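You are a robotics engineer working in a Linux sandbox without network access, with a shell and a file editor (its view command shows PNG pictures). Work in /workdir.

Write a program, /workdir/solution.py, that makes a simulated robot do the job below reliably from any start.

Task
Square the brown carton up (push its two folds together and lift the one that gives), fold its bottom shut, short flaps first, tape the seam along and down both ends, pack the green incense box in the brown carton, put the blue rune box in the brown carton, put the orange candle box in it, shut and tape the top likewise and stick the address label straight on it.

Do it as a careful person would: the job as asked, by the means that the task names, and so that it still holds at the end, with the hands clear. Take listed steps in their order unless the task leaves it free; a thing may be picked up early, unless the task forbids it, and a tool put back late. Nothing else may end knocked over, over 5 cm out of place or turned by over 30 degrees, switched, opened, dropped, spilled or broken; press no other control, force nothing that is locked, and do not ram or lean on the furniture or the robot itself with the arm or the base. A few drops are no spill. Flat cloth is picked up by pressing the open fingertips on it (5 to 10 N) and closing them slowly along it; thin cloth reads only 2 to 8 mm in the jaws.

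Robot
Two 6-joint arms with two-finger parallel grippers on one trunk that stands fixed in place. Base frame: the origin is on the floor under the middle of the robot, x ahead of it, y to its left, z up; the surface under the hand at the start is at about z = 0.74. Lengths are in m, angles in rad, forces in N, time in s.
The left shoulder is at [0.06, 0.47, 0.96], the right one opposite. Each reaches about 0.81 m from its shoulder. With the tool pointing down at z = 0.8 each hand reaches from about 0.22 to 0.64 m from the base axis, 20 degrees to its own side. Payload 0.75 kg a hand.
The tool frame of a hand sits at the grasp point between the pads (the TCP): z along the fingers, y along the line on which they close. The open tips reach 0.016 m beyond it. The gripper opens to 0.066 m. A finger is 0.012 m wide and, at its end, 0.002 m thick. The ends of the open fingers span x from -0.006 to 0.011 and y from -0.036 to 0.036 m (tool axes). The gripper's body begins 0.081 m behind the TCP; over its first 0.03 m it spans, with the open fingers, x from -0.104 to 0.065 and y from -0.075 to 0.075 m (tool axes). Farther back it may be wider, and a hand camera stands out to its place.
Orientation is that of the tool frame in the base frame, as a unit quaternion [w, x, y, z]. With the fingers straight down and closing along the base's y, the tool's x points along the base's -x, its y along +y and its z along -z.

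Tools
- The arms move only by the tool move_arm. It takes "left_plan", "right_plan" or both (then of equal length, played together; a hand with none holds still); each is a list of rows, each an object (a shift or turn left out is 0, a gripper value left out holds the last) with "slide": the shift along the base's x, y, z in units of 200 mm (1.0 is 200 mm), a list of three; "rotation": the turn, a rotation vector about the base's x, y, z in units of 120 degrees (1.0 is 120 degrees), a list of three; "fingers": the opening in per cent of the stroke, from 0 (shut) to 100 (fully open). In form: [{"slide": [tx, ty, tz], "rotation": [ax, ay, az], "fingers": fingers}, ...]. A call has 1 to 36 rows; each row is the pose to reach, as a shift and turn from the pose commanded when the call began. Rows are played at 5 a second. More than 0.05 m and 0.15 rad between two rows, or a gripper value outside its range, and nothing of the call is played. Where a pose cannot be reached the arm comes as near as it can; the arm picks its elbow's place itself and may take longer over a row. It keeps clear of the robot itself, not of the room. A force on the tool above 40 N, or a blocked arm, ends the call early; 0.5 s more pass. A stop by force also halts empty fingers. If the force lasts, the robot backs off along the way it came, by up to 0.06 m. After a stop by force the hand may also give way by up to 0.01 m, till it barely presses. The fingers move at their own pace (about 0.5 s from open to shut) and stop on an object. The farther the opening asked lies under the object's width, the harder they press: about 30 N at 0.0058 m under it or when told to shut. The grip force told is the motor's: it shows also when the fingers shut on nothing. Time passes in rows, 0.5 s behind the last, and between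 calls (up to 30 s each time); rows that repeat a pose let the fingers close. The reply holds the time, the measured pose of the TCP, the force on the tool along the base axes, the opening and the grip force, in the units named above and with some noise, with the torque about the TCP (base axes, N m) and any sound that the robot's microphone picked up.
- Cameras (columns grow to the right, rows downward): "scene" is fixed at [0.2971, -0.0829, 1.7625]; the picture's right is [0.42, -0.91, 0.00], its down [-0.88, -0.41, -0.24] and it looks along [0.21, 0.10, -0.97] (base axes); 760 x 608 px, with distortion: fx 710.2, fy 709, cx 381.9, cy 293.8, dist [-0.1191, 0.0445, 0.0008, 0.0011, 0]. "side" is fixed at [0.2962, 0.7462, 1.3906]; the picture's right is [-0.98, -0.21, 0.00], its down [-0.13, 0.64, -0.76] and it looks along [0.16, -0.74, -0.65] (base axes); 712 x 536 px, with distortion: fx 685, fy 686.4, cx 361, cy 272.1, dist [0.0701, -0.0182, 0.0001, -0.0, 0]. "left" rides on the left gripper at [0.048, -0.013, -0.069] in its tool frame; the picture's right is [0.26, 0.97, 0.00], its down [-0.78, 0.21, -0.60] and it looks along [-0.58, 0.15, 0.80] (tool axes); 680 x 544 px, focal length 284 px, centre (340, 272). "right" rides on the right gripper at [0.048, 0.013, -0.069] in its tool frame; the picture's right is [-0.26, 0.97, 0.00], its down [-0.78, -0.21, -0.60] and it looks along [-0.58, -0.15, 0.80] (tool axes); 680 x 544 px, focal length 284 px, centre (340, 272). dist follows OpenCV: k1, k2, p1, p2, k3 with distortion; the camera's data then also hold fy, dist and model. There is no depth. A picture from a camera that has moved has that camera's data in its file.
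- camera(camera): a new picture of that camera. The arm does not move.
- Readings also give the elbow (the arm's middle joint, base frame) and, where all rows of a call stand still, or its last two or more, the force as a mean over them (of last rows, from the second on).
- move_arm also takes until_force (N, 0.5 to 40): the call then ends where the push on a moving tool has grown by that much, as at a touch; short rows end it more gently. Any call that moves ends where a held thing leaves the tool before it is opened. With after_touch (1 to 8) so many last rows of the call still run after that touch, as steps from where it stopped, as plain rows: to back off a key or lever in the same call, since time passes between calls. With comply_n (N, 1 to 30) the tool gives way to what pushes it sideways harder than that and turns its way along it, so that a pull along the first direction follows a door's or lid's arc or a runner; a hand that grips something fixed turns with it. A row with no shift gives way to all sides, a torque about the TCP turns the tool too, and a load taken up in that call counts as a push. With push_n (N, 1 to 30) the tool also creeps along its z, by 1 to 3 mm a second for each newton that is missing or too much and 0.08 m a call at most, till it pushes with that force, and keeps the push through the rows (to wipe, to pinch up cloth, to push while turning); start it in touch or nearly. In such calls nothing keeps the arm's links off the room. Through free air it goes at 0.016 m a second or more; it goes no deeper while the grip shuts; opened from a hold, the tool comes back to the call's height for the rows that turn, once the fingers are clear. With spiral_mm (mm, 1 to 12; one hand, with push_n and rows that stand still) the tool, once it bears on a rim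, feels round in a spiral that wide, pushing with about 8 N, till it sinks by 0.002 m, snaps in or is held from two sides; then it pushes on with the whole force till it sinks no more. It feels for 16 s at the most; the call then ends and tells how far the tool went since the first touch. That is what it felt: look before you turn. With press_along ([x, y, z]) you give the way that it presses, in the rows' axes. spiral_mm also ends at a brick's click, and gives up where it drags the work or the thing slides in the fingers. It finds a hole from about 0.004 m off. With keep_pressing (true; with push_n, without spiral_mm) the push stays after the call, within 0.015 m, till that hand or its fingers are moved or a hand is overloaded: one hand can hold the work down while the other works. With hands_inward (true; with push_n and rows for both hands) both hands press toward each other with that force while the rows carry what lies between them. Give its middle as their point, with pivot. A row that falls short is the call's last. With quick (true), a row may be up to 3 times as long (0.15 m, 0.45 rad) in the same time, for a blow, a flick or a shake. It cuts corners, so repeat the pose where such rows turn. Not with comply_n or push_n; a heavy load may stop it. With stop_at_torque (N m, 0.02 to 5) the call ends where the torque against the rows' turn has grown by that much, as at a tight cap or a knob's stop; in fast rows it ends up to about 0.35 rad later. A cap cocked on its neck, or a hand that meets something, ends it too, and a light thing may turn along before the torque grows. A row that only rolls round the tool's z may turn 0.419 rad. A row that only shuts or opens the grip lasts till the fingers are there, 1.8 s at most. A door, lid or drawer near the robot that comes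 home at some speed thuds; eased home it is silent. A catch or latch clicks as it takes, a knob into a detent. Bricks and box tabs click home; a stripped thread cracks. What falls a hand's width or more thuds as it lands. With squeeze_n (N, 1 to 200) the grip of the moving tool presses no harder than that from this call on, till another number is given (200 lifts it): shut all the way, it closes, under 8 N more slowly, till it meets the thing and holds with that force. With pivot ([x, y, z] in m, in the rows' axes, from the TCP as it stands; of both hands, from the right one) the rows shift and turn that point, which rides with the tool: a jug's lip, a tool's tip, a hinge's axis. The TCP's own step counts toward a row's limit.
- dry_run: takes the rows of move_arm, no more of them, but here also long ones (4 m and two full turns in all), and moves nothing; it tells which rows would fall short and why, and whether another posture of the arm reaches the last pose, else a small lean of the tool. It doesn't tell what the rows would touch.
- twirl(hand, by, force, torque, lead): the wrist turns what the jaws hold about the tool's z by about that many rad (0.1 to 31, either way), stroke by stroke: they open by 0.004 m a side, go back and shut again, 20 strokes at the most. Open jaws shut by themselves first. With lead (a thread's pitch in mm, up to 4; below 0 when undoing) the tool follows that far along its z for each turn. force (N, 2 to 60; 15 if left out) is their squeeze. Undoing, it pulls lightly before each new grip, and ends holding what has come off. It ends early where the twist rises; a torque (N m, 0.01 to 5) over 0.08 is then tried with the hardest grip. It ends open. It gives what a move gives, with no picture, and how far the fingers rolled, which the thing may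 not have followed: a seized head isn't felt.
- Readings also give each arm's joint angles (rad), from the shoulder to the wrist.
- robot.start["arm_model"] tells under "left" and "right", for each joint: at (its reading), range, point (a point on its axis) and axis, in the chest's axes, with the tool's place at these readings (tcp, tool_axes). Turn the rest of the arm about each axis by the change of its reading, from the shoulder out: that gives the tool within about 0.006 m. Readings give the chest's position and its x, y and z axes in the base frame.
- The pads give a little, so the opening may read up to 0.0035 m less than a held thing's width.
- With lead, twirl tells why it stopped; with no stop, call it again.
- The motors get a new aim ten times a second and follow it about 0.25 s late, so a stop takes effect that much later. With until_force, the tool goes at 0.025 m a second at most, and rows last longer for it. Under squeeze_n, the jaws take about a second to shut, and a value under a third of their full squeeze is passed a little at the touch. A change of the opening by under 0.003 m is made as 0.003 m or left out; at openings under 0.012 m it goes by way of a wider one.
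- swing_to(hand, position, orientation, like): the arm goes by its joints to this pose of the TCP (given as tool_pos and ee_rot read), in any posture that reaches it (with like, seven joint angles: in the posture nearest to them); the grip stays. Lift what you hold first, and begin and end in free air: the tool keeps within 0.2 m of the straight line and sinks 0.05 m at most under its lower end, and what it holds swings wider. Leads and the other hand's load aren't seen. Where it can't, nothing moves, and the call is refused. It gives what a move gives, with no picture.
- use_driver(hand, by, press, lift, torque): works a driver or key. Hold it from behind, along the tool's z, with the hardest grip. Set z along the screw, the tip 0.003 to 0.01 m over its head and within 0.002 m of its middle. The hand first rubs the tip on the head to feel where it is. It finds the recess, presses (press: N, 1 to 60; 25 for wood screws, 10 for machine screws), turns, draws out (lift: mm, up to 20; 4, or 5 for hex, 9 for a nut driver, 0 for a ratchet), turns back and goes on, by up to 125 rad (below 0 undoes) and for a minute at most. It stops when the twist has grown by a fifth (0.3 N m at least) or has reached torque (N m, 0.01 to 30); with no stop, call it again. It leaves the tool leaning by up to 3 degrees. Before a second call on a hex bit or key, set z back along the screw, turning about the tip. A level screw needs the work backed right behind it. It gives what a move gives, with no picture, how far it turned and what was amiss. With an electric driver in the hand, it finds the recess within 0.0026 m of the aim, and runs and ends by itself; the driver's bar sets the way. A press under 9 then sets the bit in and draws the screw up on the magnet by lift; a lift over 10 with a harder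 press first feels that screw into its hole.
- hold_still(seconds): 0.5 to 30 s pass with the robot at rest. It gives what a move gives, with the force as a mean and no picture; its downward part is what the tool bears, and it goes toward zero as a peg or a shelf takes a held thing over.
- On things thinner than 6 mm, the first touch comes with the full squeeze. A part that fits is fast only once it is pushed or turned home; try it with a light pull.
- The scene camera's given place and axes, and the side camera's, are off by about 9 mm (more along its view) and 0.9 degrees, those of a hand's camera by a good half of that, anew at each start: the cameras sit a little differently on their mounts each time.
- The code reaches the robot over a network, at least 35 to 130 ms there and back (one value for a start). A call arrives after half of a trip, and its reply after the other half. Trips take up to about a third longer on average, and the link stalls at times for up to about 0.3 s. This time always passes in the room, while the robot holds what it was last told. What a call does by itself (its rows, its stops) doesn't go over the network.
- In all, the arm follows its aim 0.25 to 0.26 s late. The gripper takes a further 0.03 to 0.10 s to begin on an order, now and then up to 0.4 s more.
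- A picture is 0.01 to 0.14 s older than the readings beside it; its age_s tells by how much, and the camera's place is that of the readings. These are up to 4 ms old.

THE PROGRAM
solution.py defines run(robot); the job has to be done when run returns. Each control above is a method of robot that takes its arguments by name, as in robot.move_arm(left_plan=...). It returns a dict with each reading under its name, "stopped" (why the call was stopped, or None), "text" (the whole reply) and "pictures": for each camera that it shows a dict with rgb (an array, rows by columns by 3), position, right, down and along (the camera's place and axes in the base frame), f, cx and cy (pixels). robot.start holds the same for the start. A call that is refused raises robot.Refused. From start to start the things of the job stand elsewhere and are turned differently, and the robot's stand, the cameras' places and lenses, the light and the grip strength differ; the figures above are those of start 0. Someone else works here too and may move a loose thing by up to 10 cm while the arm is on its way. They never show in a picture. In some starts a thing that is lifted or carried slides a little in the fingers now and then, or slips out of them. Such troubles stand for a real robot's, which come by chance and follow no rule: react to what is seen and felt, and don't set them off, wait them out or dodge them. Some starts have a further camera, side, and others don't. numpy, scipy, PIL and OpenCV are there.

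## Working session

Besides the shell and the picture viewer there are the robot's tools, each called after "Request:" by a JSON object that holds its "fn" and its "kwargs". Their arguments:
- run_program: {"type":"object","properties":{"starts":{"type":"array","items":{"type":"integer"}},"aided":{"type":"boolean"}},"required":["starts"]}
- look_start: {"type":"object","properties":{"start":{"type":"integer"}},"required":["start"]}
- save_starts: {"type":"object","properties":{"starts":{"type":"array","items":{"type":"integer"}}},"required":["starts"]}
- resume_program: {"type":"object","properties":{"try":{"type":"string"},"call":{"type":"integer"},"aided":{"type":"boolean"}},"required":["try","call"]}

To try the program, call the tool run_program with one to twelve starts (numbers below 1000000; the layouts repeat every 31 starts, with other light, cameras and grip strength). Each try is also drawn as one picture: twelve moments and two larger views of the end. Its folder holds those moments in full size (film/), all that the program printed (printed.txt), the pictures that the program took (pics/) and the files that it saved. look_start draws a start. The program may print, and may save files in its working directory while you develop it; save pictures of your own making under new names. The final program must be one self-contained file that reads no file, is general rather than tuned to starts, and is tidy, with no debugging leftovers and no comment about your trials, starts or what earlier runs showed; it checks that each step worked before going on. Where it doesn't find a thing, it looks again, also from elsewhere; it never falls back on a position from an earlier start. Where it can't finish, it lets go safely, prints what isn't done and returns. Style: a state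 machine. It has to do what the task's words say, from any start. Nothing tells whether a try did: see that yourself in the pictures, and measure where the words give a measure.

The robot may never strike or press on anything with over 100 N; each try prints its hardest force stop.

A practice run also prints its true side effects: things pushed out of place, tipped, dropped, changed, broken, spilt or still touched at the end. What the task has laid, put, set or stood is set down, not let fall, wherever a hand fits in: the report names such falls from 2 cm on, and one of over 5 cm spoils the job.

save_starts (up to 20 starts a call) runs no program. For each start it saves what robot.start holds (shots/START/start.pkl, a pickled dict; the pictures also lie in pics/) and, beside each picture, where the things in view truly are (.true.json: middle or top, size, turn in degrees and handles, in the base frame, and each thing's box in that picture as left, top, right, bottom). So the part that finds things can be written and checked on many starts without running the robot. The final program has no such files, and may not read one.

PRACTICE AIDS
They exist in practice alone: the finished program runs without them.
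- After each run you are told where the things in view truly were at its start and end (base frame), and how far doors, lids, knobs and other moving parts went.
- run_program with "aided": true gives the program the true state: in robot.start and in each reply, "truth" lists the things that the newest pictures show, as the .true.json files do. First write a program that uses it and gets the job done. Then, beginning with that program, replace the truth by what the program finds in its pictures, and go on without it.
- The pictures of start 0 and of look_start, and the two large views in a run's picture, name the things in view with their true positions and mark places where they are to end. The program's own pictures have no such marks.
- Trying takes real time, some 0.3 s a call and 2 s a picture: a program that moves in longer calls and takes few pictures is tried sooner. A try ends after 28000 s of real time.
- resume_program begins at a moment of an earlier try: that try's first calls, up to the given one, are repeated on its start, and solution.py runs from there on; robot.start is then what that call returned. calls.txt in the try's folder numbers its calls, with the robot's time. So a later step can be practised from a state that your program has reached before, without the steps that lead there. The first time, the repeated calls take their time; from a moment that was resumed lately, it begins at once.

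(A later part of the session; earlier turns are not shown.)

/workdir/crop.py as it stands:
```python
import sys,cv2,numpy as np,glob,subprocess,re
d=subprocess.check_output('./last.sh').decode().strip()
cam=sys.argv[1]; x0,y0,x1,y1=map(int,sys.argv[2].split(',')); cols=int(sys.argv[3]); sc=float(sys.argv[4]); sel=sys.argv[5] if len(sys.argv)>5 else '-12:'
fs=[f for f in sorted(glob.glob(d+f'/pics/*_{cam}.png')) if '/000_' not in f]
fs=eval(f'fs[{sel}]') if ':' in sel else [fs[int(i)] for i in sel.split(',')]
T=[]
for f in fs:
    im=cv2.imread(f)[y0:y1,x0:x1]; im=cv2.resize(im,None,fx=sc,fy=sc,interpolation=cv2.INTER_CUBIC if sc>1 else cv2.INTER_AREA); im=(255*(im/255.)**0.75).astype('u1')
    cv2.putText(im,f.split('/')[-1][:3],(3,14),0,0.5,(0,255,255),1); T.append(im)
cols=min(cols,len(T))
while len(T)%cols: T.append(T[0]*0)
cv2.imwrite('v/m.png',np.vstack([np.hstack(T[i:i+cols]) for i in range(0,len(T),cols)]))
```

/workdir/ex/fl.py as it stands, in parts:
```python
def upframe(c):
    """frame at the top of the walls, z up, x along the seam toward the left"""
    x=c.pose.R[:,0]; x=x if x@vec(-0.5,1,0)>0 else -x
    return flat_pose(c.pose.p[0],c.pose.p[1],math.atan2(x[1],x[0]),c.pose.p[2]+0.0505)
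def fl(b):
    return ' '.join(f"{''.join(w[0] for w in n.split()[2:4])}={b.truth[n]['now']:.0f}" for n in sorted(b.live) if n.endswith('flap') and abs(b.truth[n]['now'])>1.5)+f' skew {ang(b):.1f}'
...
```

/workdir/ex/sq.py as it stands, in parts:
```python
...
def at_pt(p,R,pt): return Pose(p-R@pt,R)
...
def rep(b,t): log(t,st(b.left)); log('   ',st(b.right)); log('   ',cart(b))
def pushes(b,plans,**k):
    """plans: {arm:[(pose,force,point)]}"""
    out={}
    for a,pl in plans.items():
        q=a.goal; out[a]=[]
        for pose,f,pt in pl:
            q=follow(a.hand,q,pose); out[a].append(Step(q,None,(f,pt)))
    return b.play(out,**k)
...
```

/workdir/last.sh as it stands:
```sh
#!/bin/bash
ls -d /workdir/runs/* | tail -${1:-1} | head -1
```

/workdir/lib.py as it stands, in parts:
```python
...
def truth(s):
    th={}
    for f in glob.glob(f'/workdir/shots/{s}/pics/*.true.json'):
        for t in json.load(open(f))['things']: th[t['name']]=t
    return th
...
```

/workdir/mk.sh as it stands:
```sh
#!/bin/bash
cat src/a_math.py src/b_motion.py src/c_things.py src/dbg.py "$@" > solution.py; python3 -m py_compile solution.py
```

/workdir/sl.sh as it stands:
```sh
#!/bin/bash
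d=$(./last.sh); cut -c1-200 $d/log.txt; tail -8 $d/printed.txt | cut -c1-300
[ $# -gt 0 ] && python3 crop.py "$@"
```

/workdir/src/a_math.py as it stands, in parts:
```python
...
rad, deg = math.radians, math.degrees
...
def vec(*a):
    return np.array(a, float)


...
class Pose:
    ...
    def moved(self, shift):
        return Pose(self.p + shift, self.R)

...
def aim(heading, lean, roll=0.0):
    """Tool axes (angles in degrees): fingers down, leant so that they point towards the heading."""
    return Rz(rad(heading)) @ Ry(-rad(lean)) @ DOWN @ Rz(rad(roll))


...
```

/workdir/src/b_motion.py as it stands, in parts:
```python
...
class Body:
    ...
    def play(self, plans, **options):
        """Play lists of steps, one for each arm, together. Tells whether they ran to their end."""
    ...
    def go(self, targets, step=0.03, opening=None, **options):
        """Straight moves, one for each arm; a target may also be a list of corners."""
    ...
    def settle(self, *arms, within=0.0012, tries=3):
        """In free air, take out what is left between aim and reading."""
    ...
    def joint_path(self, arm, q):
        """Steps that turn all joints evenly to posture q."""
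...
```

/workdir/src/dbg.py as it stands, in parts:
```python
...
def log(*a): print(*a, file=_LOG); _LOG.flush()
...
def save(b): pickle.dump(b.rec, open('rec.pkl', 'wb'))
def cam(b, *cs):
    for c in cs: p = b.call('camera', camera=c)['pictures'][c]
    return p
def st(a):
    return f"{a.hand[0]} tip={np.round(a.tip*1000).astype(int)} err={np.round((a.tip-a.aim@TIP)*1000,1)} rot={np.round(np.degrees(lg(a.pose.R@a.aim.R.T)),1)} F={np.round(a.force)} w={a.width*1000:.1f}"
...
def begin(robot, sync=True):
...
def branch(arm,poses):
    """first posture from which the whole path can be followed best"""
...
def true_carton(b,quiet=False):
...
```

```bash
cd /workdir && ./sl.sh side 250,100,580,430 5 1.0 -10:
```

```text
#4 TC [422.   2. 866.] head 93.3 z [ 0. -0. -1.] skew 87.0 rms 1.3 lb=53 rb=53
left branch slack 0.27 err 0.0000 [ 28.  21.  79.  49.  59. -92.] [  35.   27.   86.   56.   46. -160.]
right branch slack 0.76 err 0.0000 [ 34.  15.  85.  39.  62. -73.] [ 41.  26.  82.  29.  55. -65.]
short lb=104 rb=94 skew 87.4
     l tip=[478  57 914] err=[  0.6   3.8 -10.9] rot=[ 1.  -0.3 -0.4] F=[-0.  2.  8.] w=65.8
     r tip=[409 -56 915] err=[ 1.7 -3.2 -2.9] rot=[-0.7 -0.1 -0.1] F=[-4. -5.  6.] w=0.0
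#11 TC [423.   1. 866.] head 93.1 z [ 0.  0. -1.] skew 87.4 rms 2.0 lb=104 rb=94
roll45 bb=10 lb=109 rb=98 skew 87.4
     l tip=[474  55 922] err=[ 10.8  12.3 -14.3] rot=[1.4 1.1 1.9] F=[12. -4.  2.] w=65.9
     r tip=[407 -55 911] err=[-0.6 -2.1 -6.1] rot=[-1.   0.3  0.3] F=[-6. -6.  5.] w=0.0
#13 TC [420.   2. 866.] head 92.8 z [ 0. -0. -1.] skew 87.4 rms 2.0 bb=10 lb=109 rb=98
roll72 bb=10 ft=10 lb=107 rb=98 skew 87.4
     l tip=[475  65 929] err=[ 29.8  28.5 -12.4] rot=[1.2 0.8 4.8] F=[18. -2.  2.] w=65.9
     r tip=[395 -48 911] err=[-12.1   5.5  -6.3] rot=[-1.3 -0.2  3.1] F=[-8. -5.  5.] w=0.0
#15 TC [406.  11. 866.] head 95.6 z [ 0.01 -0.   -1.  ] skew 87.4 rms 2.0 bb=10 lb=107 rb=98 ft=10
unroll bb=9 ft=7 lb=100 rb=98 skew 87.4
     l tip=[447  57 941] err=[22.4 19.8 -6. ] rot=[ 0.6 -0.2  2.9] F=[16. -1. -2.] w=65.9
     r tip=[394 -46 911] err=[-12.9   6.7  -6.1] rot=[-1.   0.3  2.6] F=[-7. -4.  6.] w=0.0
#17 TC [404.  13. 866.] head 96.2 z [ 0.01  0.   -1.  ] skew 87.4 rms 2.1 bb=9 lb=100 rb=98 ft=7
flat bb=7 bt=-2 fb=2 ft=8 lb=91 rb=98 skew 87.4
     l tip=[441  45 942] err=[36.8 23.1 16.8] rot=[-1.1 -2.5  4.3] F=[ 2. 12. 19.] w=65.9
     r tip=[395 -47 911] err=[-12.3   6.   -6.3] rot=[-1.2  0.4  2.2] F=[-6. -2.  6.] w=0.0
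#19 TC [398.  13. 866.] head 97.0 z [ 0. -0. -1.] skew 87.4 rms 1.8 bb=7 fb=2 lb=91 rb=98 ft=8
closed bb=-10 bt=-2 lb=76 rb=98 skew 87.5
     l tip=[457  40 925] err=[16.9 13.7  3.4] rot=[ 0.3 -0.7  1.7] F=[-2.  8. 14.] w=3.0
     r tip=[406 -54 911] err=[-1.4 -0.7 -6.9] rot=[-1.1  0.1  0.4] F=[-4. -3.  4.] w=0.0
#21 TC [382.  -4. 866.] head 99.6 z [-0.  0. -1.] skew 87.5 rms 1.9 bb=-10 lb=76 rb=98
ready bb=-8 lb=76 rb=96 skew 87.4
     l tip=[458  41 925] err=[17.9 14.   3.4] rot=[ 0.3 -0.8  1.8] F=[-2.  6. 14.] w=2.6
     r tip=[330 -23 990] err=[ 3.7  0.3 18.2] rot=[ 1.7 -1.  -0. ] F=[-2. -4. 14.] w=0.0
#22 TC [383.  -4. 866.] head 99.4 z [ 0.  0. -1.] skew 87.4 rms 1.8 bb=-8 lb=76 rb=96
half bb=-7 lb=76 rb=58 skew 87.5
     l tip=[459  41 925] err=[18.8 14.1  3.4] rot=[ 0.3 -0.9  1.8] F=[ 1.  5. 14.] w=2.6
     r tip=[387 -27 965] err=[ 4.8 -7.  -1. ] rot=[-0.5 -0.  -1. ] F=[-10. -10.   3.] w=0.0
#24 TC [384.  -3. 866.] head 99.4 z [ 0. -0. -1.] skew 87.5 rms 1.6 bb=-7 lb=76 rb=58
near bb=-8 bt=13 fb=5 ft=-9 lb=76 rb=58 skew 88.1
     l tip=[476  53 924] err=[36.1 26.7  1.8] rot=[ 0.3 -1.   4.5] F=[ 8.  4. 10.] w=2.4
     r tip=[392  -7 944] err=[-14.9  11.8  21.8] rot=[2.1 0.3 1. ] F=[-15.  -8.  25.] w=0.0
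#25 TC [404.   3. 865.] head 103.0 z [-0.01 -0.   -1.  ] skew 88.1 rms 1.5 bb=-8 fb=5 lb=76 rb=58 bt=13 ft=-9
up bb=-10 fb=7 lb=77 rb=58 skew 88.7
     l tip=[474  54 971] err=[ 34.3  27.6 -10.8] rot=[0.6 0.3 5.1] F=[  8.   3. -10.] w=3.0
     r tip=[398 -15 986] err=[-8.3  3.8  4.4] rot=[ 0.6  0.9 -0.3] F=[-7. -4. -2.] w=0.0
#27 TC [404.   2. 911.] head 105.4 z [-0.01  0.02 -1.  ] skew 88.7 rms 1.6 bb=-10 fb=7 lb=77 rb=58
#30 TC [280. 218. 963.] head 130.4 z [-0.35  0.55 -0.76] skew 87.5 rms 1.6 bb=-5 lb=77 rb=-6
```

View /workdir/v/m.png

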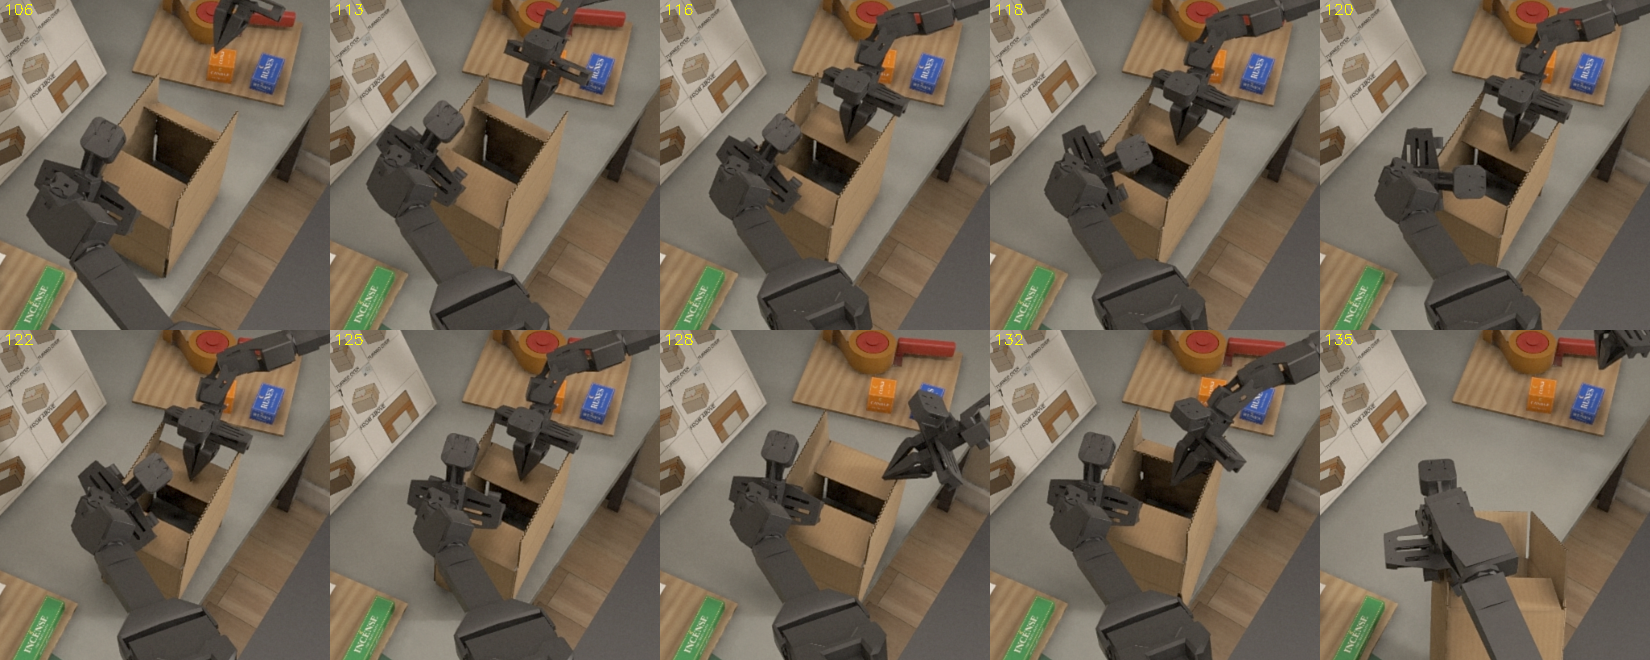

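```bash
cd /workdir && cat > ex/fl2.py <<'E'
MID=vec(0.004,0,0.016)
def short2(b,U,ends,r=0.052):
    L,R=b.left,b.right; A=(L,R)
    def at(a,f,F=0.0):
        t=rad(f); s=a.side
        p=vec(s*(0.11-r*math.sin(t)+0.0035*math.cos(t)),0,-0.0033+r*math.cos(t)+0.0035*math.sin(t)); n=vec(-s*math.cos(t),0,-math.sin(t))
        lean=np.interp(f,[0,80,105,130,150],[45,45,38,26,10]); pt=vec(np.interp(f,[30,60],[-0.003,0.0095]),0,0.016)
        return at_pt(U@p,U.R@aim(180 if s>0 else 0,lean),pt),U.R@n*F,pt
    for a in A:
        q=branch(a,[at(a,-25)[0].moved(Z*0.05),at(a,0)[0],at(a,90)[0],at(a,140)[0]]); st_=b.joint_path(a,q); st_[0].opening=0; b.play({a:st_})
    b.go({a:at(a,-25)[0] for a in A}); b.settle(L,R); cam(b,'side','scene'); f0=-25; rest=-8
    for e in ends:
        pushes(b,{a:[at(a,f,np.interp(f-rest,[0,10,45],[0,2.5,7])) for f in np.linspace(f0,e,int((e-f0)/7)+2)[1:]] for a in A}); log('at',e,fl(b)); rep(b,''); cam(b,'side')
        f0=e-60; rest=e-42
        pushes(b,{a:[at(a,f,0) for f in np.linspace(e,f0,8)[1:]] for a in A}); log('  rest',fl(b))
    b.go({a:[at(a,60)[0],at(a,60)[0].moved(Z*0.08+U.R@X*a.side*0.1)] for a in A}); cam(b,'side','scene'); true_carton(b)
E
cat > ex/e20.py <<'E'
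def run(robot):
    b=begin(robot); L,R=b.left,b.right
    cam(b,'side','scene'); U=upframe(true_carton(b))
    short2(b,U,(100,112,124,136))
    save(b)
E
./mk.sh ex/sq.py ex/fl.py ex/fl2.py ex/e20.py
```

```text
(no output)
```

Request:
{"fn": "resume_program", "kwargs": {"try": "030_start6", "call": 53, "aided": true}}

```text
start 6: the program ran to its end; ended at 112 s after 27 calls; force stops 0; side effects: none; picture: runs/037_start6/film.png
truly, at the start (base frame, m): brown carton middle [0.465, 0.035, 0.742], turned -90.0 degrees; green incense box middle [0.488, 0.293, 0.762], turned -78.0 degrees; brown carton inside top [0.42, 0.035, 0.818], turned -90.0 degrees; blue rune box middle [0.417, -0.432, 0.765], turned -78.0 degrees; orange candle box middle [0.508, -0.388, 0.774], turned -67.0 degrees; address label middle [0.622, 0.315, 0.824], turned -81.0 degrees; brown carton back bottom flap middle [0.376, -0.115, 0.751], turned to 0.0 degrees (shut 90.0, open 0.0); brown carton left bottom flap middle [0.38, 0.07, 0.748], turned to 0.0 degrees (shut 90.0, open 0.0); brown carton front bottom flap middle [0.376, 0.035, 0.742], turned to 0.0 degrees (shut 90.0, open 0.0); brown carton back wall middle [0.465, -0.115, 0.751], turned to 178.0 degrees (shut 90.0, open 0.0); brown carton left wall middle [0.465, 0.07, 0.748], turned to 2.0 degrees (shut 90.0, open 0.0); brown carton left top flap middle [0.55, 0.07, 0.748], turned to 0.0 degrees (shut 90.0, open 0.0); brown carton back top flap middle [0.554, -0.115, 0.751], turned to 0.0 degrees (shut 90.0, open 0.0); brown carton front top flap middle [0.554, 0.035, 0.742], turned to 0.0 degrees (shut 90.0, open 0.0); order board middle [0.587, 0.309, 0.744], turned -81.0 degrees
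truly, at the end (base frame, m): brown carton middle [0.351, 0.0, 0.866], turned -87.0 degrees; green incense box middle [0.488, 0.293, 0.762], turned -78.0 degrees; brown carton inside top [0.428, 0.005, 0.911], turned -87.0 degrees; blue rune box middle [0.417, -0.432, 0.765], turned -78.0 degrees; orange candle box middle [0.508, -0.388, 0.774], turned -67.0 degrees; address label middle [0.622, 0.315, 0.824], turned -81.0 degrees; brown carton right bottom flap middle [0.434, -0.074, 0.924], turned to 73.8 degrees (shut 90.0, open 0.0); brown carton left bottom flap middle [0.422, 0.077, 0.925], turned to 71.8 degrees (shut 90.0, open 0.0); brown carton right wall middle [0.434, -0.11, 0.866], turned to 87.3 degrees (shut 90.0, open 0.0); brown carton left wall middle [0.422, 0.113, 0.866], turned to 87.3 degrees (shut 90.0, open 0.0); brown carton back bottom flap middle [0.506, 0.002, 0.955], turned to -1.4 degrees (shut 90.0, open 0.0); brown carton front bottom flap middle [0.35, 0.0, 0.955], turned to -1.5 degrees (shut 90.0, open 0.0); brown carton back wall middle [0.505, 0.002, 0.866], turned to 92.7 degrees (shut 90.0, open 0.0); brown carton right top flap middle [0.434, -0.11, 0.782], turned to -0.0 degrees (shut 90.0, open 0.0); brown carton left top flap middle [0.422, 0.113, 0.782], turned to 0.0 degrees (shut 90.0, open 0.0); brown carton back top flap middle [0.504, 0.002, 0.778], turned to 1.0 degrees (shut 90.0, open 0.0)
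truly, parts that move: brown carton back bottom flap turns from 90 (shut) to 0 (open) degrees: 0 at the start, -1.7 to 0 on the way, -1.4 at the end; brown carton left bottom flap turns from 90 (shut) to 0 (open) degrees: 0 at the start, -8 to 140.2 on the way, 71.8 at the end; brown carton front bottom flap turns from 90 (shut) to 0 (open) degrees: 0 at the start, -1.8 to 0.3 on the way, -1.5 at the end; brown carton back wall turns from 90 (shut) to 0 (open) degrees: 178 at the start, 92.5 to 178 on the way, 92.7 at the end; brown carton left wall turns from 90 (shut) to 0 (open) degrees: 2 at the start, 2 to 87.5 on the way, 87.3 at the end; brown carton left top flap turns from 90 (shut) to 0 (open) degrees: 0 at the start, 0 to 0 on the way, 0 at the end; brown carton back top flap turns from 90 (shut) to 0 (open) degrees: 0 at the start, 0 to 1.9 on the way, 1 at the end; brown carton front top flap turns from 90 (shut) to 0 (open) degrees: 0 at the start, 0 to 1.6 on the way, 1.4 at the end
```

```bash
cd /workdir && ./sl.sh side 250,100,580,430 5 1.0 -5:
```

```text
#4 TC [429.   0. 866.] head 91.9 z [-0.  0. -1.] skew 87.4 rms 0.6 lb=-8 rb=-8
left branch slack 0.65 err 0.0001 [ 27.  10.  96.  47.  58. -82.] [ 43.  33.  76.  15.  59. -51.]
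right branch slack 0.63 err 0.0001 [ 26.  14.  91.  47.  63. -84.] [ 42.  34.  73.  16.  61. -56.]
at 100 fb=-2 lb=102 rb=104 skew 87.4
 l tip=[429  59 908] err=[ 2.   5.8 -4.8] rot=[0.7 0.1 0.1] F=[-5.  5.  4.] w=0.0
    r tip=[431 -56 907] err=[ 0.5 -3.2 -5.8] rot=[-0.8  0.1  0.1] F=[-6. -4.  4.] w=0.0
    #13 C=[0.355, 0.002, 0.866] yaw -87.0 tilt 90 fbf=-1 lbf=102 lw=87 rbf=104 rw=87 
  rest lb=51 rb=52 skew 87.4
at 112 lb=113 rb=117 skew 87.5
 l tip=[430  60 898] err=[ 3.1  5.1 -3.6] rot=[ 0.6  0.3 -0.1] F=[-6.  4.  4.] w=0.0
    r tip=[431 -58 896] err=[ 0.3 -4.2 -5.7] rot=[-0.9  0.1  0.1] F=[-6. -4.  3.] w=0.0
    #16 C=[0.354, 0.002, 0.866] yaw -87.0 tilt 90 lbf=113 lw=87 rbf=116 rw=87 
  rest ft=2 lb=57 rb=59 skew 87.4
at 124 lb=126 rb=131 skew 87.4
 l tip=[431  67 887] err=[ 4.4  7.5 -3.6] rot=[0.9 0.3 0.4] F=[-6.  4.  2.] w=0.0
    r tip=[433 -65 884] err=[ 2.3 -6.2 -6.5] rot=[-1.   0.3 -0.2] F=[-7. -4.  2.] w=0.0
    #19 C=[0.354, 0.002, 0.866] yaw -87.0 tilt 90 lbf=126 lw=87 rbf=131 rw=87 
  rest lb=64 rb=67 skew 87.4
at 136 bb=-2 bt=2 lb=140 rb=143 skew 87.4
 l tip=[432  74 877] err=[ 5.1  8.5 -3.8] rot=[0.7 0.1 0.7] F=[-7.  4.  1.] w=0.0
    r tip=[434 -72 875] err=[ 3.4 -7.9 -5.8] rot=[-1.1  0.2 -0.3] F=[-8. -4.  2.] w=0.0
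    #22 C=[0.354, 0.002, 0.866] yaw -87.0 tilt 90 bbf=-1 btf=1 lbf=139 lw=87 rbf=143 rw=87 
  rest lb=74 rb=76 skew 87.3
#27 TC [428.   1. 866.] head 93.2 z [ 0.  0. -1.] skew 87.3 rms 1.6 lb=72 rb=74
```

View /workdir/v/m.png

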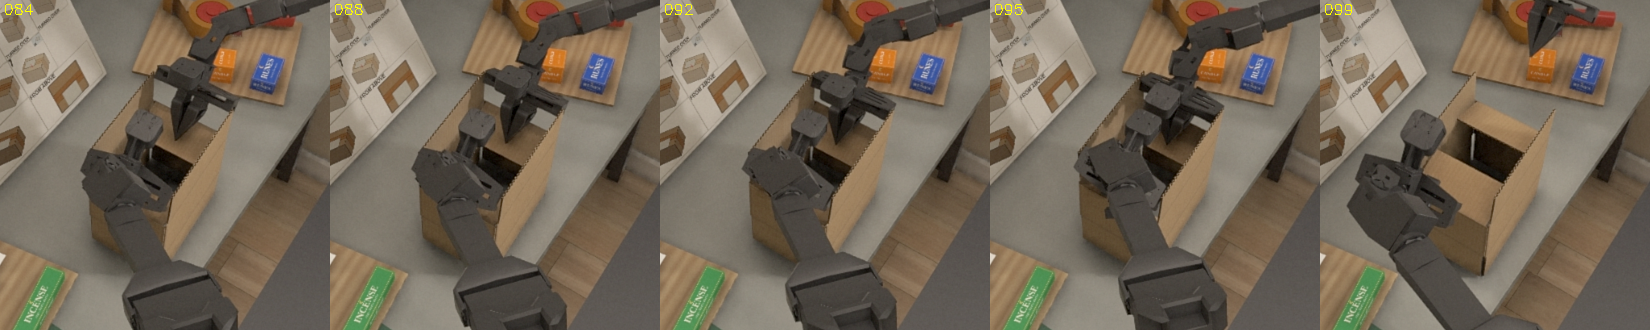

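```bash
cd /workdir && cat >> ex/fl2.py <<'E'
def long2(b,U,ends,r=0.058,x=0.0):
    L,R=b.left,b.right; A=(L,R)
    def at(a,f,F=0.0):
        t=rad(f); s=-a.side
        p=vec(x+a.side*np.interp(f,[30,80],[0,0.015]),s*(0.075-r*math.sin(t)+0.0035*math.cos(t)),0.0008+r*math.cos(t)+0.0035*math.sin(t)); n=vec(0,-s*math.cos(t),-math.sin(t))
        Rt=aim(172,48) if a is L else aim(-22,48)
        return at_pt(U@p,U.R@Rt,MID),U.R@n*F,MID
    for a in A:
        q=branch(a,[at(a,-20)[0].moved(Z*0.035),at(a,0)[0],at(a,90)[0]]); st_=b.joint_path(a,q); st_[0].opening=0; b.play({a:st_})
    b.go({a:at(a,-20)[0] for a in A}); b.settle(L,R); cam(b,'side','scene'); f0=-20
    for e in ends:
        pushes(b,{a:[at(a,f,np.interp(f,[-5,5,90],[0,1.5,4])) for f in np.linspace(f0,e,int((e-f0)/6)+2)[1:]] for a in A}); log('at',e,fl(b)); rep(b,''); cam(b,'side')
        f0=e
        if e>30 and 'bb' in fl(b) and b.truth['brown carton back bottom flap']['now']<e-35: break
    pushes(b,{a:[at(a,f,0) for f in np.linspace(f0,min(f0-30,30),10)[1:]] for a in A}); log('  rest',fl(b))
    b.go({a:a.aim.moved(Z*0.05+U.R@X*a.side*0.1) for a in A}); cam(b,'side','scene'); true_carton(b)
E
cat > ex/e21.py <<'E'
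def run(robot):
    b=begin(robot); L,R=b.left,b.right
    cam(b,'side','scene'); U=upframe(true_carton(b))
    long2(b,U,(10,20,35,50,70,90,105,120))
    save(b)
E
./mk.sh ex/sq.py ex/fl.py ex/fl2.py ex/e21.py; tail -1 runs/037_start6/calls.txt
```

```text
80 111.7 s camera
```

Request:
{"fn": "resume_program", "kwargs": {"try": "037_start6", "call": 80, "aided": true}}

```text
start 6: the program ran to its end; ended at 129 s after 23 calls; force stops 0; side effects: none; picture: runs/038_start6/film.png
truly, at the start (base frame, m): brown carton middle [0.465, 0.035, 0.742], turned -90.0 degrees; green incense box middle [0.488, 0.293, 0.762], turned -78.0 degrees; brown carton inside top [0.42, 0.035, 0.818], turned -90.0 degrees; blue rune box middle [0.417, -0.432, 0.765], turned -78.0 degrees; orange candle box middle [0.508, -0.388, 0.774], turned -67.0 degrees; address label middle [0.622, 0.315, 0.824], turned -81.0 degrees; brown carton back bottom flap middle [0.376, -0.115, 0.751], turned to 0.0 degrees (shut 90.0, open 0.0); brown carton left bottom flap middle [0.38, 0.07, 0.748], turned to 0.0 degrees (shut 90.0, open 0.0); brown carton front bottom flap middle [0.376, 0.035, 0.742], turned to 0.0 degrees (shut 90.0, open 0.0); brown carton back wall middle [0.465, -0.115, 0.751], turned to 178.0 degrees (shut 90.0, open 0.0); brown carton left wall middle [0.465, 0.07, 0.748], turned to 2.0 degrees (shut 90.0, open 0.0); brown carton left top flap middle [0.55, 0.07, 0.748], turned to 0.0 degrees (shut 90.0, open 0.0); brown carton back top flap middle [0.554, -0.115, 0.751], turned to 0.0 degrees (shut 90.0, open 0.0); brown carton front top flap middle [0.554, 0.035, 0.742], turned to 0.0 degrees (shut 90.0, open 0.0); order board middle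 [0.587, 0.309, 0.744], turned -81.0 degrees
truly, at the end (base frame, m): brown carton middle [0.378, -0.048, 0.866], turned -40.0 degrees; green incense box middle [0.488, 0.293, 0.762], turned -78.0 degrees; brown carton inside top [0.427, 0.011, 0.911], turned -40.0 degrees; blue rune box middle [0.417, -0.432, 0.765], turned -78.0 degrees; orange candle box middle [0.508, -0.388, 0.774], turned -67.0 degrees; address label middle [0.622, 0.315, 0.824], turned -81.0 degrees; brown carton back bottom flap middle [0.48, 0.066, 0.955], turned to 1.2 degrees (shut 90.0, open 0.0); brown carton front bottom flap middle [0.378, -0.047, 0.955], turned to 0.8 degrees (shut 90.0, open 0.0); brown carton left bottom flap middle [0.37, 0.057, 0.925], turned to 71.6 degrees (shut 90.0, open 0.0); brown carton right bottom flap middle [0.488, -0.038, 0.924], turned to 73.5 degrees (shut 90.0, open 0.0); brown carton back wall middle [0.481, 0.066, 0.866], turned to 92.4 degrees (shut 90.0, open 0.0); brown carton left wall middle [0.343, 0.081, 0.866], turned to 87.6 degrees (shut 90.0, open 0.0); brown carton right wall middle [0.515, -0.062, 0.866], turned to 87.6 degrees (shut 90.0, open 0.0); brown carton back top flap middle [0.481, 0.066, 0.778], turned to 0.0 degrees (shut 90.0, open 0.0); brown carton front top flap middle [0.378, -0.047, 0.778], turned to 1.3 degrees (shut 90.0, open 0.0); brown carton left top flap middle [0.343, 0.081, 0.782], turned to 0.0 degrees (shut 90.0, open 0.0)
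truly, parts that move: brown carton back bottom flap turns from 90 (shut) to 0 (open) degrees: 0 at the start, -1.7 to 9.8 on the way, 1.2 at the end; brown carton left bottom flap turns from 90 (shut) to 0 (open) degrees: 0 at the start, -8 to 140.2 on the way, 71.6 at the end; brown carton front bottom flap turns from 90 (shut) to 0 (open) degrees: 0 at the start, -1.8 to 9.5 on the way, 0.8 at the end; brown carton back wall turns from 90 (shut) to 0 (open) degrees: 178 at the start, 90.1 to 178 on the way, 92.4 at the end; brown carton left wall turns from 90 (shut) to 0 (open) degrees: 2 at the start, 2 to 89.8 on the way, 87.6 at the end; brown carton left top flap turns from 90 (shut) to 0 (open) degrees: 0 at the start, 0 to 0 on the way, 0 at the end; brown carton back top flap turns from 90 (shut) to 0 (open) degrees: 0 at the start, 0 to 1.9 on the way, 0 at the end; brown carton front top flap turns from 90 (shut) to 0 (open) degrees: 0 at the start, 0 to 2.7 on the way, 1.3 at the end
```

```bash
cd /workdir && ./sl.sh side 250,100,580,430 5 1.0 -5:
```

```text
#4 TC [428.   1. 866.] head 93.2 z [ 0.  0. -1.] skew 87.3 rms 1.6 lb=72 rb=74
left branch slack 0.31 err 0.0001 [ 33.  52.  27.  42.  78. -63.] [ 37.  34.  78.  53.  53. -86.]
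right branch slack 0.84 err 0.0001 [ 55.   8. 101.  27.  27. -35.] [ 45.  22.  97.  52.  24. -67.]
at 10 bb=9 fb=8 lb=72 rb=74 skew 89.8
 l tip=[509  14 977] err=[13.1  9.6  1.1] rot=[-0.  -0.7  1.3] F=[19. -7.  2.] w=0.0
    r tip=[354   1 975] err=[-5.6  2.7 -1.6] rot=[0.2 0.7 0.7] F=[-13.  -9.   1.] w=0.0
    #12 C=[0.352, 0.003, 0.866] yaw -87.0 tilt 90 bbf=9 fbf=8 lbf=72 lw=89 rbf=73 rw=89 
at 20 bb=9 fb=9 lb=72 rb=74 skew 89.8
 l tip=[509  21 978] err=[22.8 17.4  3.9] rot=[-0.2 -1.5  2.4] F=[20. -5.  3.] w=0.0
    r tip=[355   7 974] err=[-14.7   7.9   0.2] rot=[0.5 0.5 1.9] F=[-16. -10.   2.] w=0.0
    #14 C=[0.352, 0.009, 0.866] yaw -86.0 tilt 90 bbf=9 fbf=8 lbf=72 lw=89 rbf=73 rw=89 
at 35 bb=10 fb=9 lb=72 rb=74 skew 89.8
 l tip=[511  34 978] err=[38.6 30.2 10.5] rot=[-0.4 -2.3  4.4] F=[24. -3.  5.] w=0.0
    r tip=[359  14 974] err=[-25.1  16.    6.1] rot=[0.7 0.4 3.3] F=[-20. -12.   7.] w=0.0
    #16 C=[0.355, 0.016, 0.866] yaw -84.0 tilt 90 bbf=9 fbf=9 lbf=72 lw=89 rbf=74 rw=89 
at 50 bb=10 fb=10 ft=3 lb=73 rb=74 skew 89.8
 l tip=[512  44 980] err=[51.4 36.4 21.2] rot=[-1.4 -3.8  6. ] F=[27. -1.  9.] w=0.0
    r tip=[362  17 974] err=[-33.4  23.1  15.4] rot=[1.8 0.  4.3] F=[-23. -14.  14.] w=0.0
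    #18 C=[0.358, 0.018, 0.866] yaw -80.0 tilt 90 bbf=9 fbf=9 ftf=2 lbf=72 lw=89 rbf=74 rw=89 
  rest bb=10 fb=9 ft=2 lb=73 rb=74 skew 89.8
#23 TC [429.   9. 866.] head 140.2 z [-0. -0. -1.] skew 87.6 rms 1.7 lb=72 rb=74
```

View /workdir/v/m.png

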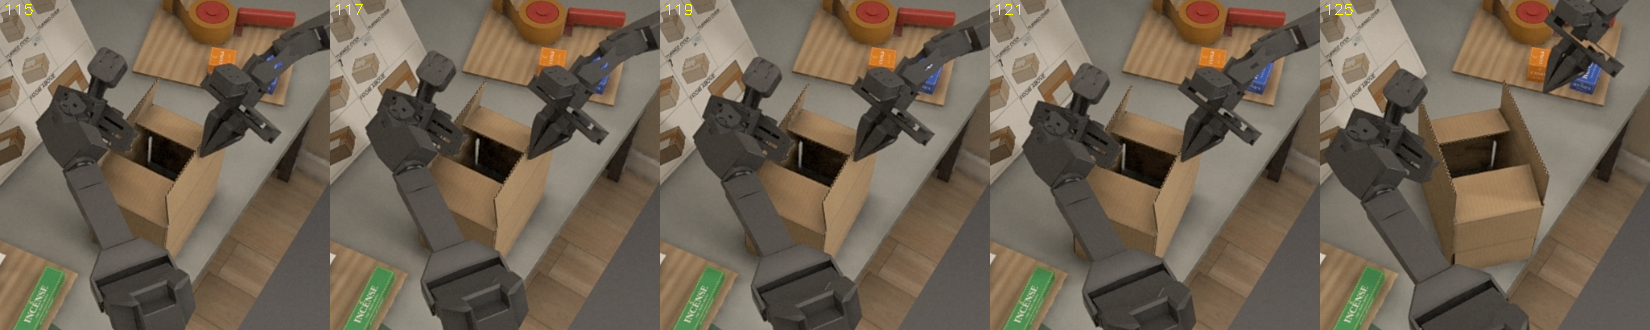

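```bash
cd /workdir && cat > ex/fl3.py <<'E'
def bridge(b,U,rest=73):
    L,R=b.left,b.right; A=(L,R)
    FAR=vec(0.003,0.0345,0.016)
    def r_(n): log(n,fl(b)); log('    ',st(L)); log('    ',st(R)); true_carton(b)
    def w(x,z,lam,F=0): return at_pt(U@vec(x,-0.008,z),U.R@aim(180,lam,90),FAR),-Z*F,vec(0,0,0.016)
    def lf(s,f,x,F=0.0,r=0.058,a=R):
        t=rad(f); p=vec(x,s*(0.075-r*math.sin(t)+0.0035*math.cos(t)),0.0008+r*math.cos(t)+0.0035*math.sin(t)); n=vec(0,-s*math.cos(t),-math.sin(t))
        Rt=aim(175,48) if a is L else aim(np.interp(f,[0,80],[-45,-25]),50)
        return at_pt(U@p,U.R@Rt,MID),U.R@n*F,MID
    q=branch(L,[w(-0.055,0.09,25)[0],w(-0.05,0,20)[0]]); st_=b.joint_path(L,q); st_[0].opening=0.066; b.play({L:st_})
    q=branch(R,[lf(1,-25,-0.02)[0].moved(Z*0.04),lf(1,0,-0.02)[0],lf(1,90,-0.02)[0]]); st_=b.joint_path(R,q); st_[0].opening=0; b.play({R:st_})
    b.go({L:w(-0.055,0.03,25)[0],R:lf(1,-25,-0.02)[0]}); b.settle(L,R); cam(b,'side')
    pushes(b,{L:[w(-0.055+0.004*u,0.03-0.036*u,25-3*u,3*u) for u in np.linspace(0,1,7)[1:]]}); r_('held'); cam(b,'side'); f0=-25
    for e in(10,25,45):
        pushes(b,{R:[lf(1,f,-0.02,np.interp(f,[-5,5,90],[0,1,4])) for f in np.linspace(f0,e,int((e-f0)/6)+2)[1:]]}); r_('at %d'%e); f0=e
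    cam(b,'side')
    b.go({L:[w(-0.051,0.03,22)[0].moved(-U.R@Y*0.008),w(-0.03,0.13,22)[0].moved(-U.R@Y*0.01)]},0.012); r_('out'); cam(b,'side')
    for e in(70,90,100):
        pushes(b,{R:[lf(1,f,-0.02,np.interp(f,[-5,5,90],[0,1,4])) for f in np.linspace(f0,e,int((e-f0)/6)+2)[1:]]}); r_('at %d'%e); f0=e
    cam(b,'side')
    b.go({L:w(0.1,0.15,30)[0]})
    q=branch(L,[lf(-1,-20,0.02,a=L)[0].moved(Z*0.035),lf(-1,0,0.02,a=L)[0],lf(-1,90,0.02,a=L)[0]]); st_=b.joint_path(L,q); st_[0].opening=0; b.play({L:st_}); f0=-20
    b.go({L:lf(-1,-20,0.02,a=L)[0]})
    for e in(20,50,90,105):
        pushes(b,{L:[lf(-1,f,0.02,np.interp(f,[-5,5,90],[0,1,4]),a=L) for f in np.linspace(f0,e,int((e-f0)/6)+2)[1:]]}); r_('at %d'%e); f0=e
    cam(b,'side')
    pushes(b,{L:[lf(-1,f,0.02,a=L) for f in np.linspace(100,30,9)],R:[lf(1,f,-0.02) for f in np.linspace(100,30,9)]}); r_('rest')
    b.go({a:a.aim.moved(Z*0.05+U.R@X*a.side*0.1) for a in A}); cam(b,'side','scene'); true_carton(b)
E
cat > ex/e22.py <<'E'
def run(robot):
    b=begin(robot); L,R=b.left,b.right
    cam(b,'side','scene'); U=upframe(true_carton(b))
    bridge(b,U)
    save(b)
E
./mk.sh ex/sq.py ex/fl.py ex/fl2.py ex/fl3.py ex/e22.py
```

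```text
(no output)
```

Request:
{"fn": "resume_program", "kwargs": {"try": "037_start6", "call": 80, "aided": true}}

```text
start 6: the program ran to its end; ended at 153 s after 35 calls; force stops 0; side effects: none; picture: runs/039_start6/film.png
truly, at the start (base frame, m): brown carton middle [0.465, 0.035, 0.742], turned -90.0 degrees; green incense box middle [0.488, 0.293, 0.762], turned -78.0 degrees; brown carton inside top [0.42, 0.035, 0.818], turned -90.0 degrees; blue rune box middle [0.417, -0.432, 0.765], turned -78.0 degrees; orange candle box middle [0.508, -0.388, 0.774], turned -67.0 degrees; address label middle [0.622, 0.315, 0.824], turned -81.0 degrees; brown carton back bottom flap middle [0.376, -0.115, 0.751], turned to 0.0 degrees (shut 90.0, open 0.0); brown carton left bottom flap middle [0.38, 0.07, 0.748], turned to 0.0 degrees (shut 90.0, open 0.0); brown carton front bottom flap middle [0.376, 0.035, 0.742], turned to 0.0 degrees (shut 90.0, open 0.0); brown carton back wall middle [0.465, -0.115, 0.751], turned to 178.0 degrees (shut 90.0, open 0.0); brown carton left wall middle [0.465, 0.07, 0.748], turned to 2.0 degrees (shut 90.0, open 0.0); brown carton left top flap middle [0.55, 0.07, 0.748], turned to 0.0 degrees (shut 90.0, open 0.0); brown carton back top flap middle [0.554, -0.115, 0.751], turned to 0.0 degrees (shut 90.0, open 0.0); brown carton front top flap middle [0.554, 0.035, 0.742], turned to 0.0 degrees (shut 90.0, open 0.0); order board middle [0.587, 0.309, 0.744], turned -81.0 degrees
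truly, at the end (base frame, m): brown carton middle [0.418, 0.004, 0.866], turned -78.0 degrees; green incense box middle [0.488, 0.293, 0.762], turned -78.0 degrees; brown carton inside top [0.493, 0.02, 0.911], turned -78.0 degrees; blue rune box middle [0.417, -0.432, 0.765], turned -78.0 degrees; orange candle box middle [0.508, -0.388, 0.774], turned -67.0 degrees; address label middle [0.622, 0.315, 0.824], turned -81.0 degrees; brown carton left bottom flap middle [0.477, 0.091, 0.925], turned to 71.8 degrees (shut 90.0, open 0.0); brown carton front bottom flap middle [0.418, 0.004, 0.955], turned to 0.6 degrees (shut 90.0, open 0.0); brown carton back bottom flap middle [0.57, 0.03, 0.955], turned to -1.3 degrees (shut 90.0, open 0.0); brown carton left wall middle [0.471, 0.126, 0.866], turned to 87.6 degrees (shut 90.0, open 0.0); brown carton right bottom flap middle [0.51, -0.057, 0.924], turned to 73.5 degrees (shut 90.0, open 0.0); brown carton right wall middle [0.517, -0.093, 0.866], turned to 87.6 degrees (shut 90.0, open 0.0); brown carton back wall middle [0.57, 0.029, 0.866], turned to 92.4 degrees (shut 90.0, open 0.0); brown carton left top flap middle [0.471, 0.126, 0.782], turned to 0.0 degrees (shut 90.0, open 0.0); brown carton right top flap middle [0.516, -0.093, 0.782], turned to -0.0 degrees (shut 90.0, open 0.0); brown carton front top flap middle [0.417, 0.004, 0.778], turned to -1.3 degrees (shut 90.0, open 0.0)
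truly, parts that move: brown carton back bottom flap turns from 90 (shut) to 0 (open) degrees: 0 at the start, -1.4 to 0 on the way, -1.3 at the end; brown carton left bottom flap turns from 90 (shut) to 0 (open) degrees: 0 at the start, 0 to 89.8 on the way, 71.8 at the end; brown carton front bottom flap turns from 90 (shut) to 0 (open) degrees: 0 at the start, -1.5 to 5.6 on the way, 0.6 at the end; brown carton back wall turns from 90 (shut) to 0 (open) degrees: 178 at the start, 92.2 to 178 on the way, 92.4 at the end; brown carton left wall turns from 90 (shut) to 0 (open) degrees: 2 at the start, 2 to 87.8 on the way, 87.6 at the end; brown carton left top flap turns from 90 (shut) to 0 (open) degrees: 0 at the start, 0 to 0 on the way, 0 at the end; brown carton back top flap turns from 90 (shut) to 0 (open) degrees: 0 at the start, 0 to 2.9 on the way, 1 at the end; brown carton front top flap turns from 90 (shut) to 0 (open) degrees: 0 at the start, -3.5 to 0.7 on the way, -1.3 at the end
```

```bash
cd /workdir && ./sl.sh side 230,80,580,430 4 1.1 -8:
```

```text
#4 TC [428.   1. 866.] head 93.2 z [ 0.  0. -1.] skew 87.3 rms 1.6 lb=72 rb=74
left branch slack 0.44 err 0.0000 [  47.   43.   37.   16.   80. -129.] [  48.   45.   49.   13.   70. -131.]
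right branch slack 0.86 err 0.0002 [ 64.   4. 107. -31.  24.  39.] [ 46.  21. 101.  59.  20. -72.]
held lb=90 rb=93 skew 87.5
     l tip=[438 -20 898] err=[ 1.8 -2.4  0.5] rot=[-0.4 -0.2 -0.2] F=[ 1. -1.  4.] w=65.4
     r tip=[327 -23 970] err=[-0.1  0.8  0.8] rot=[ 0.5  0.2 -0.4] F=[ 0. -0. -5.] w=0.0
#12 TC [428.   6. 866.] head 93.6 z [ 0. -0. -1.] skew 87.5 rms 1.9 lb=90 rb=93
at 10 bt=2 fb=5 lb=90 rb=95 skew 87.4
     l tip=[439 -18 897] err=[ 2.5 -1.2 -0.7] rot=[-0.1 -0.2 -0.2] F=[ 1. -1.  4.] w=65.8
     r tip=[360 -21 976] err=[-1.4  1.2 -0.5] rot=[-0.4 -0.2  0.5] F=[-7. -6.  0.] w=0.0
#14 TC [435.   8. 866.] head 94.3 z [-0.  0. -1.] skew 87.4 rms 2.2 fb=5 lb=90 rb=95
at 25 bt=3 fb=6 lb=88 rb=95 skew 87.4
     l tip=[439 -18 896] err=[ 2.8 -1.  -1.2] rot=[-0.  -0.3 -0.2] F=[ 1. -0.  5.] w=65.8
     r tip=[374 -19 973] err=[-2.   1.6  0.3] rot=[-0.3 -0.5  0.3] F=[-8. -5.  1.] w=0.0
#15 TC [449.  12. 866.] head 94.9 z [ 0.  0. -1.] skew 87.4 rms 1.5 fb=6 lb=88 rb=95 bt=3
at 45 bt=3 fb=5 lb=86 rb=96 skew 87.6
     l tip=[440 -17 896] err=[ 3.8 -0.  -1.8] rot=[ 0.  -0.3 -0.1] F=[ 2. -0.  4.] w=65.8
     r tip=[389 -17 962] err=[-4.2  2.6 -0.2] rot=[-0.3 -0.1  0.6] F=[-10.  -6.   2.] w=0.0
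#16 TC [465.  16. 866.] head 96.4 z [-0. -0. -1.] skew 87.6 rms 2.0 fb=5 lb=86 rb=96 bt=3
out bt=2 fb=2 lb=79 rb=74 skew 87.6
     l tip=[ 446    5 1034] err=[0.3 0.5 0.8] rot=[-0.3  0.1  0.1] F=[-8.  8. -4.] w=65.9
     r tip=[398 -23 960] err=[ 5.  -3.1 -2.3] rot=[-0.5 -0.1 -0.3] F=[-5. -5.  2.] w=0.0
#18 TC [475.  16. 866.] head 98.9 z [-0. -0. -1.] skew 87.6 rms 1.7 lb=79 rb=74 bt=2
at 70 lb=78 rb=74 skew 87.6
     l tip=[ 446    5 1034] err=[0.3 0.5 0.8] rot=[-0.3  0.1  0.1] F=[-8.  8. -4.] w=65.9
     r tip=[411 -22 937] err=[ 3.3 -2.7 -4.7] rot=[-0.9 -0.   0.1] F=[-7. -4.  2.] w=0.0
#20 TC [489.  16. 866.] head 101.4 z [-0. -0. -1.] skew 87.6 rms 1.6 lb=78 rb=74 bt~2
at 90 fb=2 lb=73 rb=74 skew 87.8
     l tip=[ 446    5 1034] err=[0.4 0.5 0.9] rot=[-0.3  0.1  0.1] F=[-7.  7. -3.] w=65.9
     r tip=[416 -20 927] err=[ 3.  -0.8  5.1] rot=[-0.  -1.5  0.3] F=[ 0. -0. 10.] w=0.0
#21 TC [493.  17. 866.] head 101.9 z [-0.  0. -1.] skew 87.8 rms 1.8 lb=73 rb=74 bt~2
at 100 ft=-3 lb=72 rb=74 skew 87.8
     l tip=[ 446    5 1034] err=[0.5 0.5 0.9] rot=[-0.4  0.2  0.1] F=[-7.  5. -2.] w=65.9
     r tip=[419 -19 927] err=[ 6.3  0.3 15.1] rot=[ 0.4 -2.7  0.6] F=[-1. -1. 17.] w=0.0
#22 TC [496.  17. 866.] head 101.8 z [-0. -0. -1.] skew 87.8 rms 1.3 lb=72 rb=74 bt~2 ft=-3
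left branch slack 0.46 err 0.0001 [ 31.  44.  43.  43.  71. -67.] [ 37.  32.  81.  53.  49. -85.]
at 20 bt=3 ft=-3 lb=72 rb=74 skew 87.8
     l tip=[483  19 974] err=[-2.4 -4.2 -0.2] rot=[-0.1  0.3 -0.6] F=[12. -8.  0.] w=0.0
     r tip=[418 -19 927] err=[ 6.3  0.2 15.1] rot=[ 0.5 -2.7  0.6] F=[-0. -2. 16.] w=0.0
#27 TC [496.  17. 866.] head 101.7 z [ 0.  0. -1.] skew 87.8 rms 1.8 lb=72 rb=74 bt=3 ft=-3
at 50 ft=-3 lb=72 rb=74 skew 87.8
     l tip=[456  19 956] err=[-3.2 -3.4 -2.6] rot=[ 0.   0.5 -0.7] F=[10. -7. -1.] w=0.0
     r tip=[418 -19 927] err=[ 6.3  0.2 15.1] rot=[ 0.5 -2.7  0.6] F=[-1. -1. 15.] w=0.0
#28 TC [496.  17. 866.] head 101.8 z [ 0.  0. -1.] skew 87.8 rms 1.8 lb=72 rb=74 bt~3 ft=-3
at 90 ft=-3 lb=72 rb=74 skew 87.7
     l tip=[451  19 945] err=[ 7.  -2.5 22.7] rot=[-2.1 -0.6  1.1] F=[ 0.  4. 20.] w=0.0
     r tip=[418 -19 927] err=[ 6.1  0.2 14.9] rot=[ 0.5 -2.7  0.6] F=[ 0. -1. 15.] w=0.0
#29 TC [496.  17. 866.] head 101.7 z [ 0.  0. -1.] skew 87.7 rms 1.2 lb=72 rb=74 bt~3 ft=-3
at 105 ft=-3 lb=72 rb=74 skew 87.8
     l tip=[452  17 946] err=[ 6.9 -4.  39.4] rot=[-3.2 -0.7  1.1] F=[-4.  8. 30.] w=0.0
     r tip=[419 -19 927] err=[ 6.7 -0.1 14.7] rot=[ 0.4 -2.7  0.5] F=[ 2.  1. 14.] w=0.0
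#30 TC [496.  17. 866.] head 101.6 z [ 0.  0. -1.] skew 87.8 rms 1.3 lb=72 rb=74 bt~3 ft=-3
rest lb=72 rb=74 skew 87.6
     l tip=[477  23 972] err=[ 0.8 -0.5  1.7] rot=[-0.4 -0.1  0.2] F=[-10.   6.  -1.] w=0.0
     r tip=[382 -22 969] err=[ 1.4 -1.  -1. ] rot=[-0.3 -0.1  0. ] F=[ 7.  6. -1.] w=0.0
#32 TC [494.  17. 866.] head 101.8 z [ 0.  0. -1.] skew 87.6 rms 1.5 lb=72 rb=74
#35 TC [494.  17. 866.] head 101.7 z [-0. -0. -1.] skew 87.6 rms 1.5 lb=72 rb=74
```

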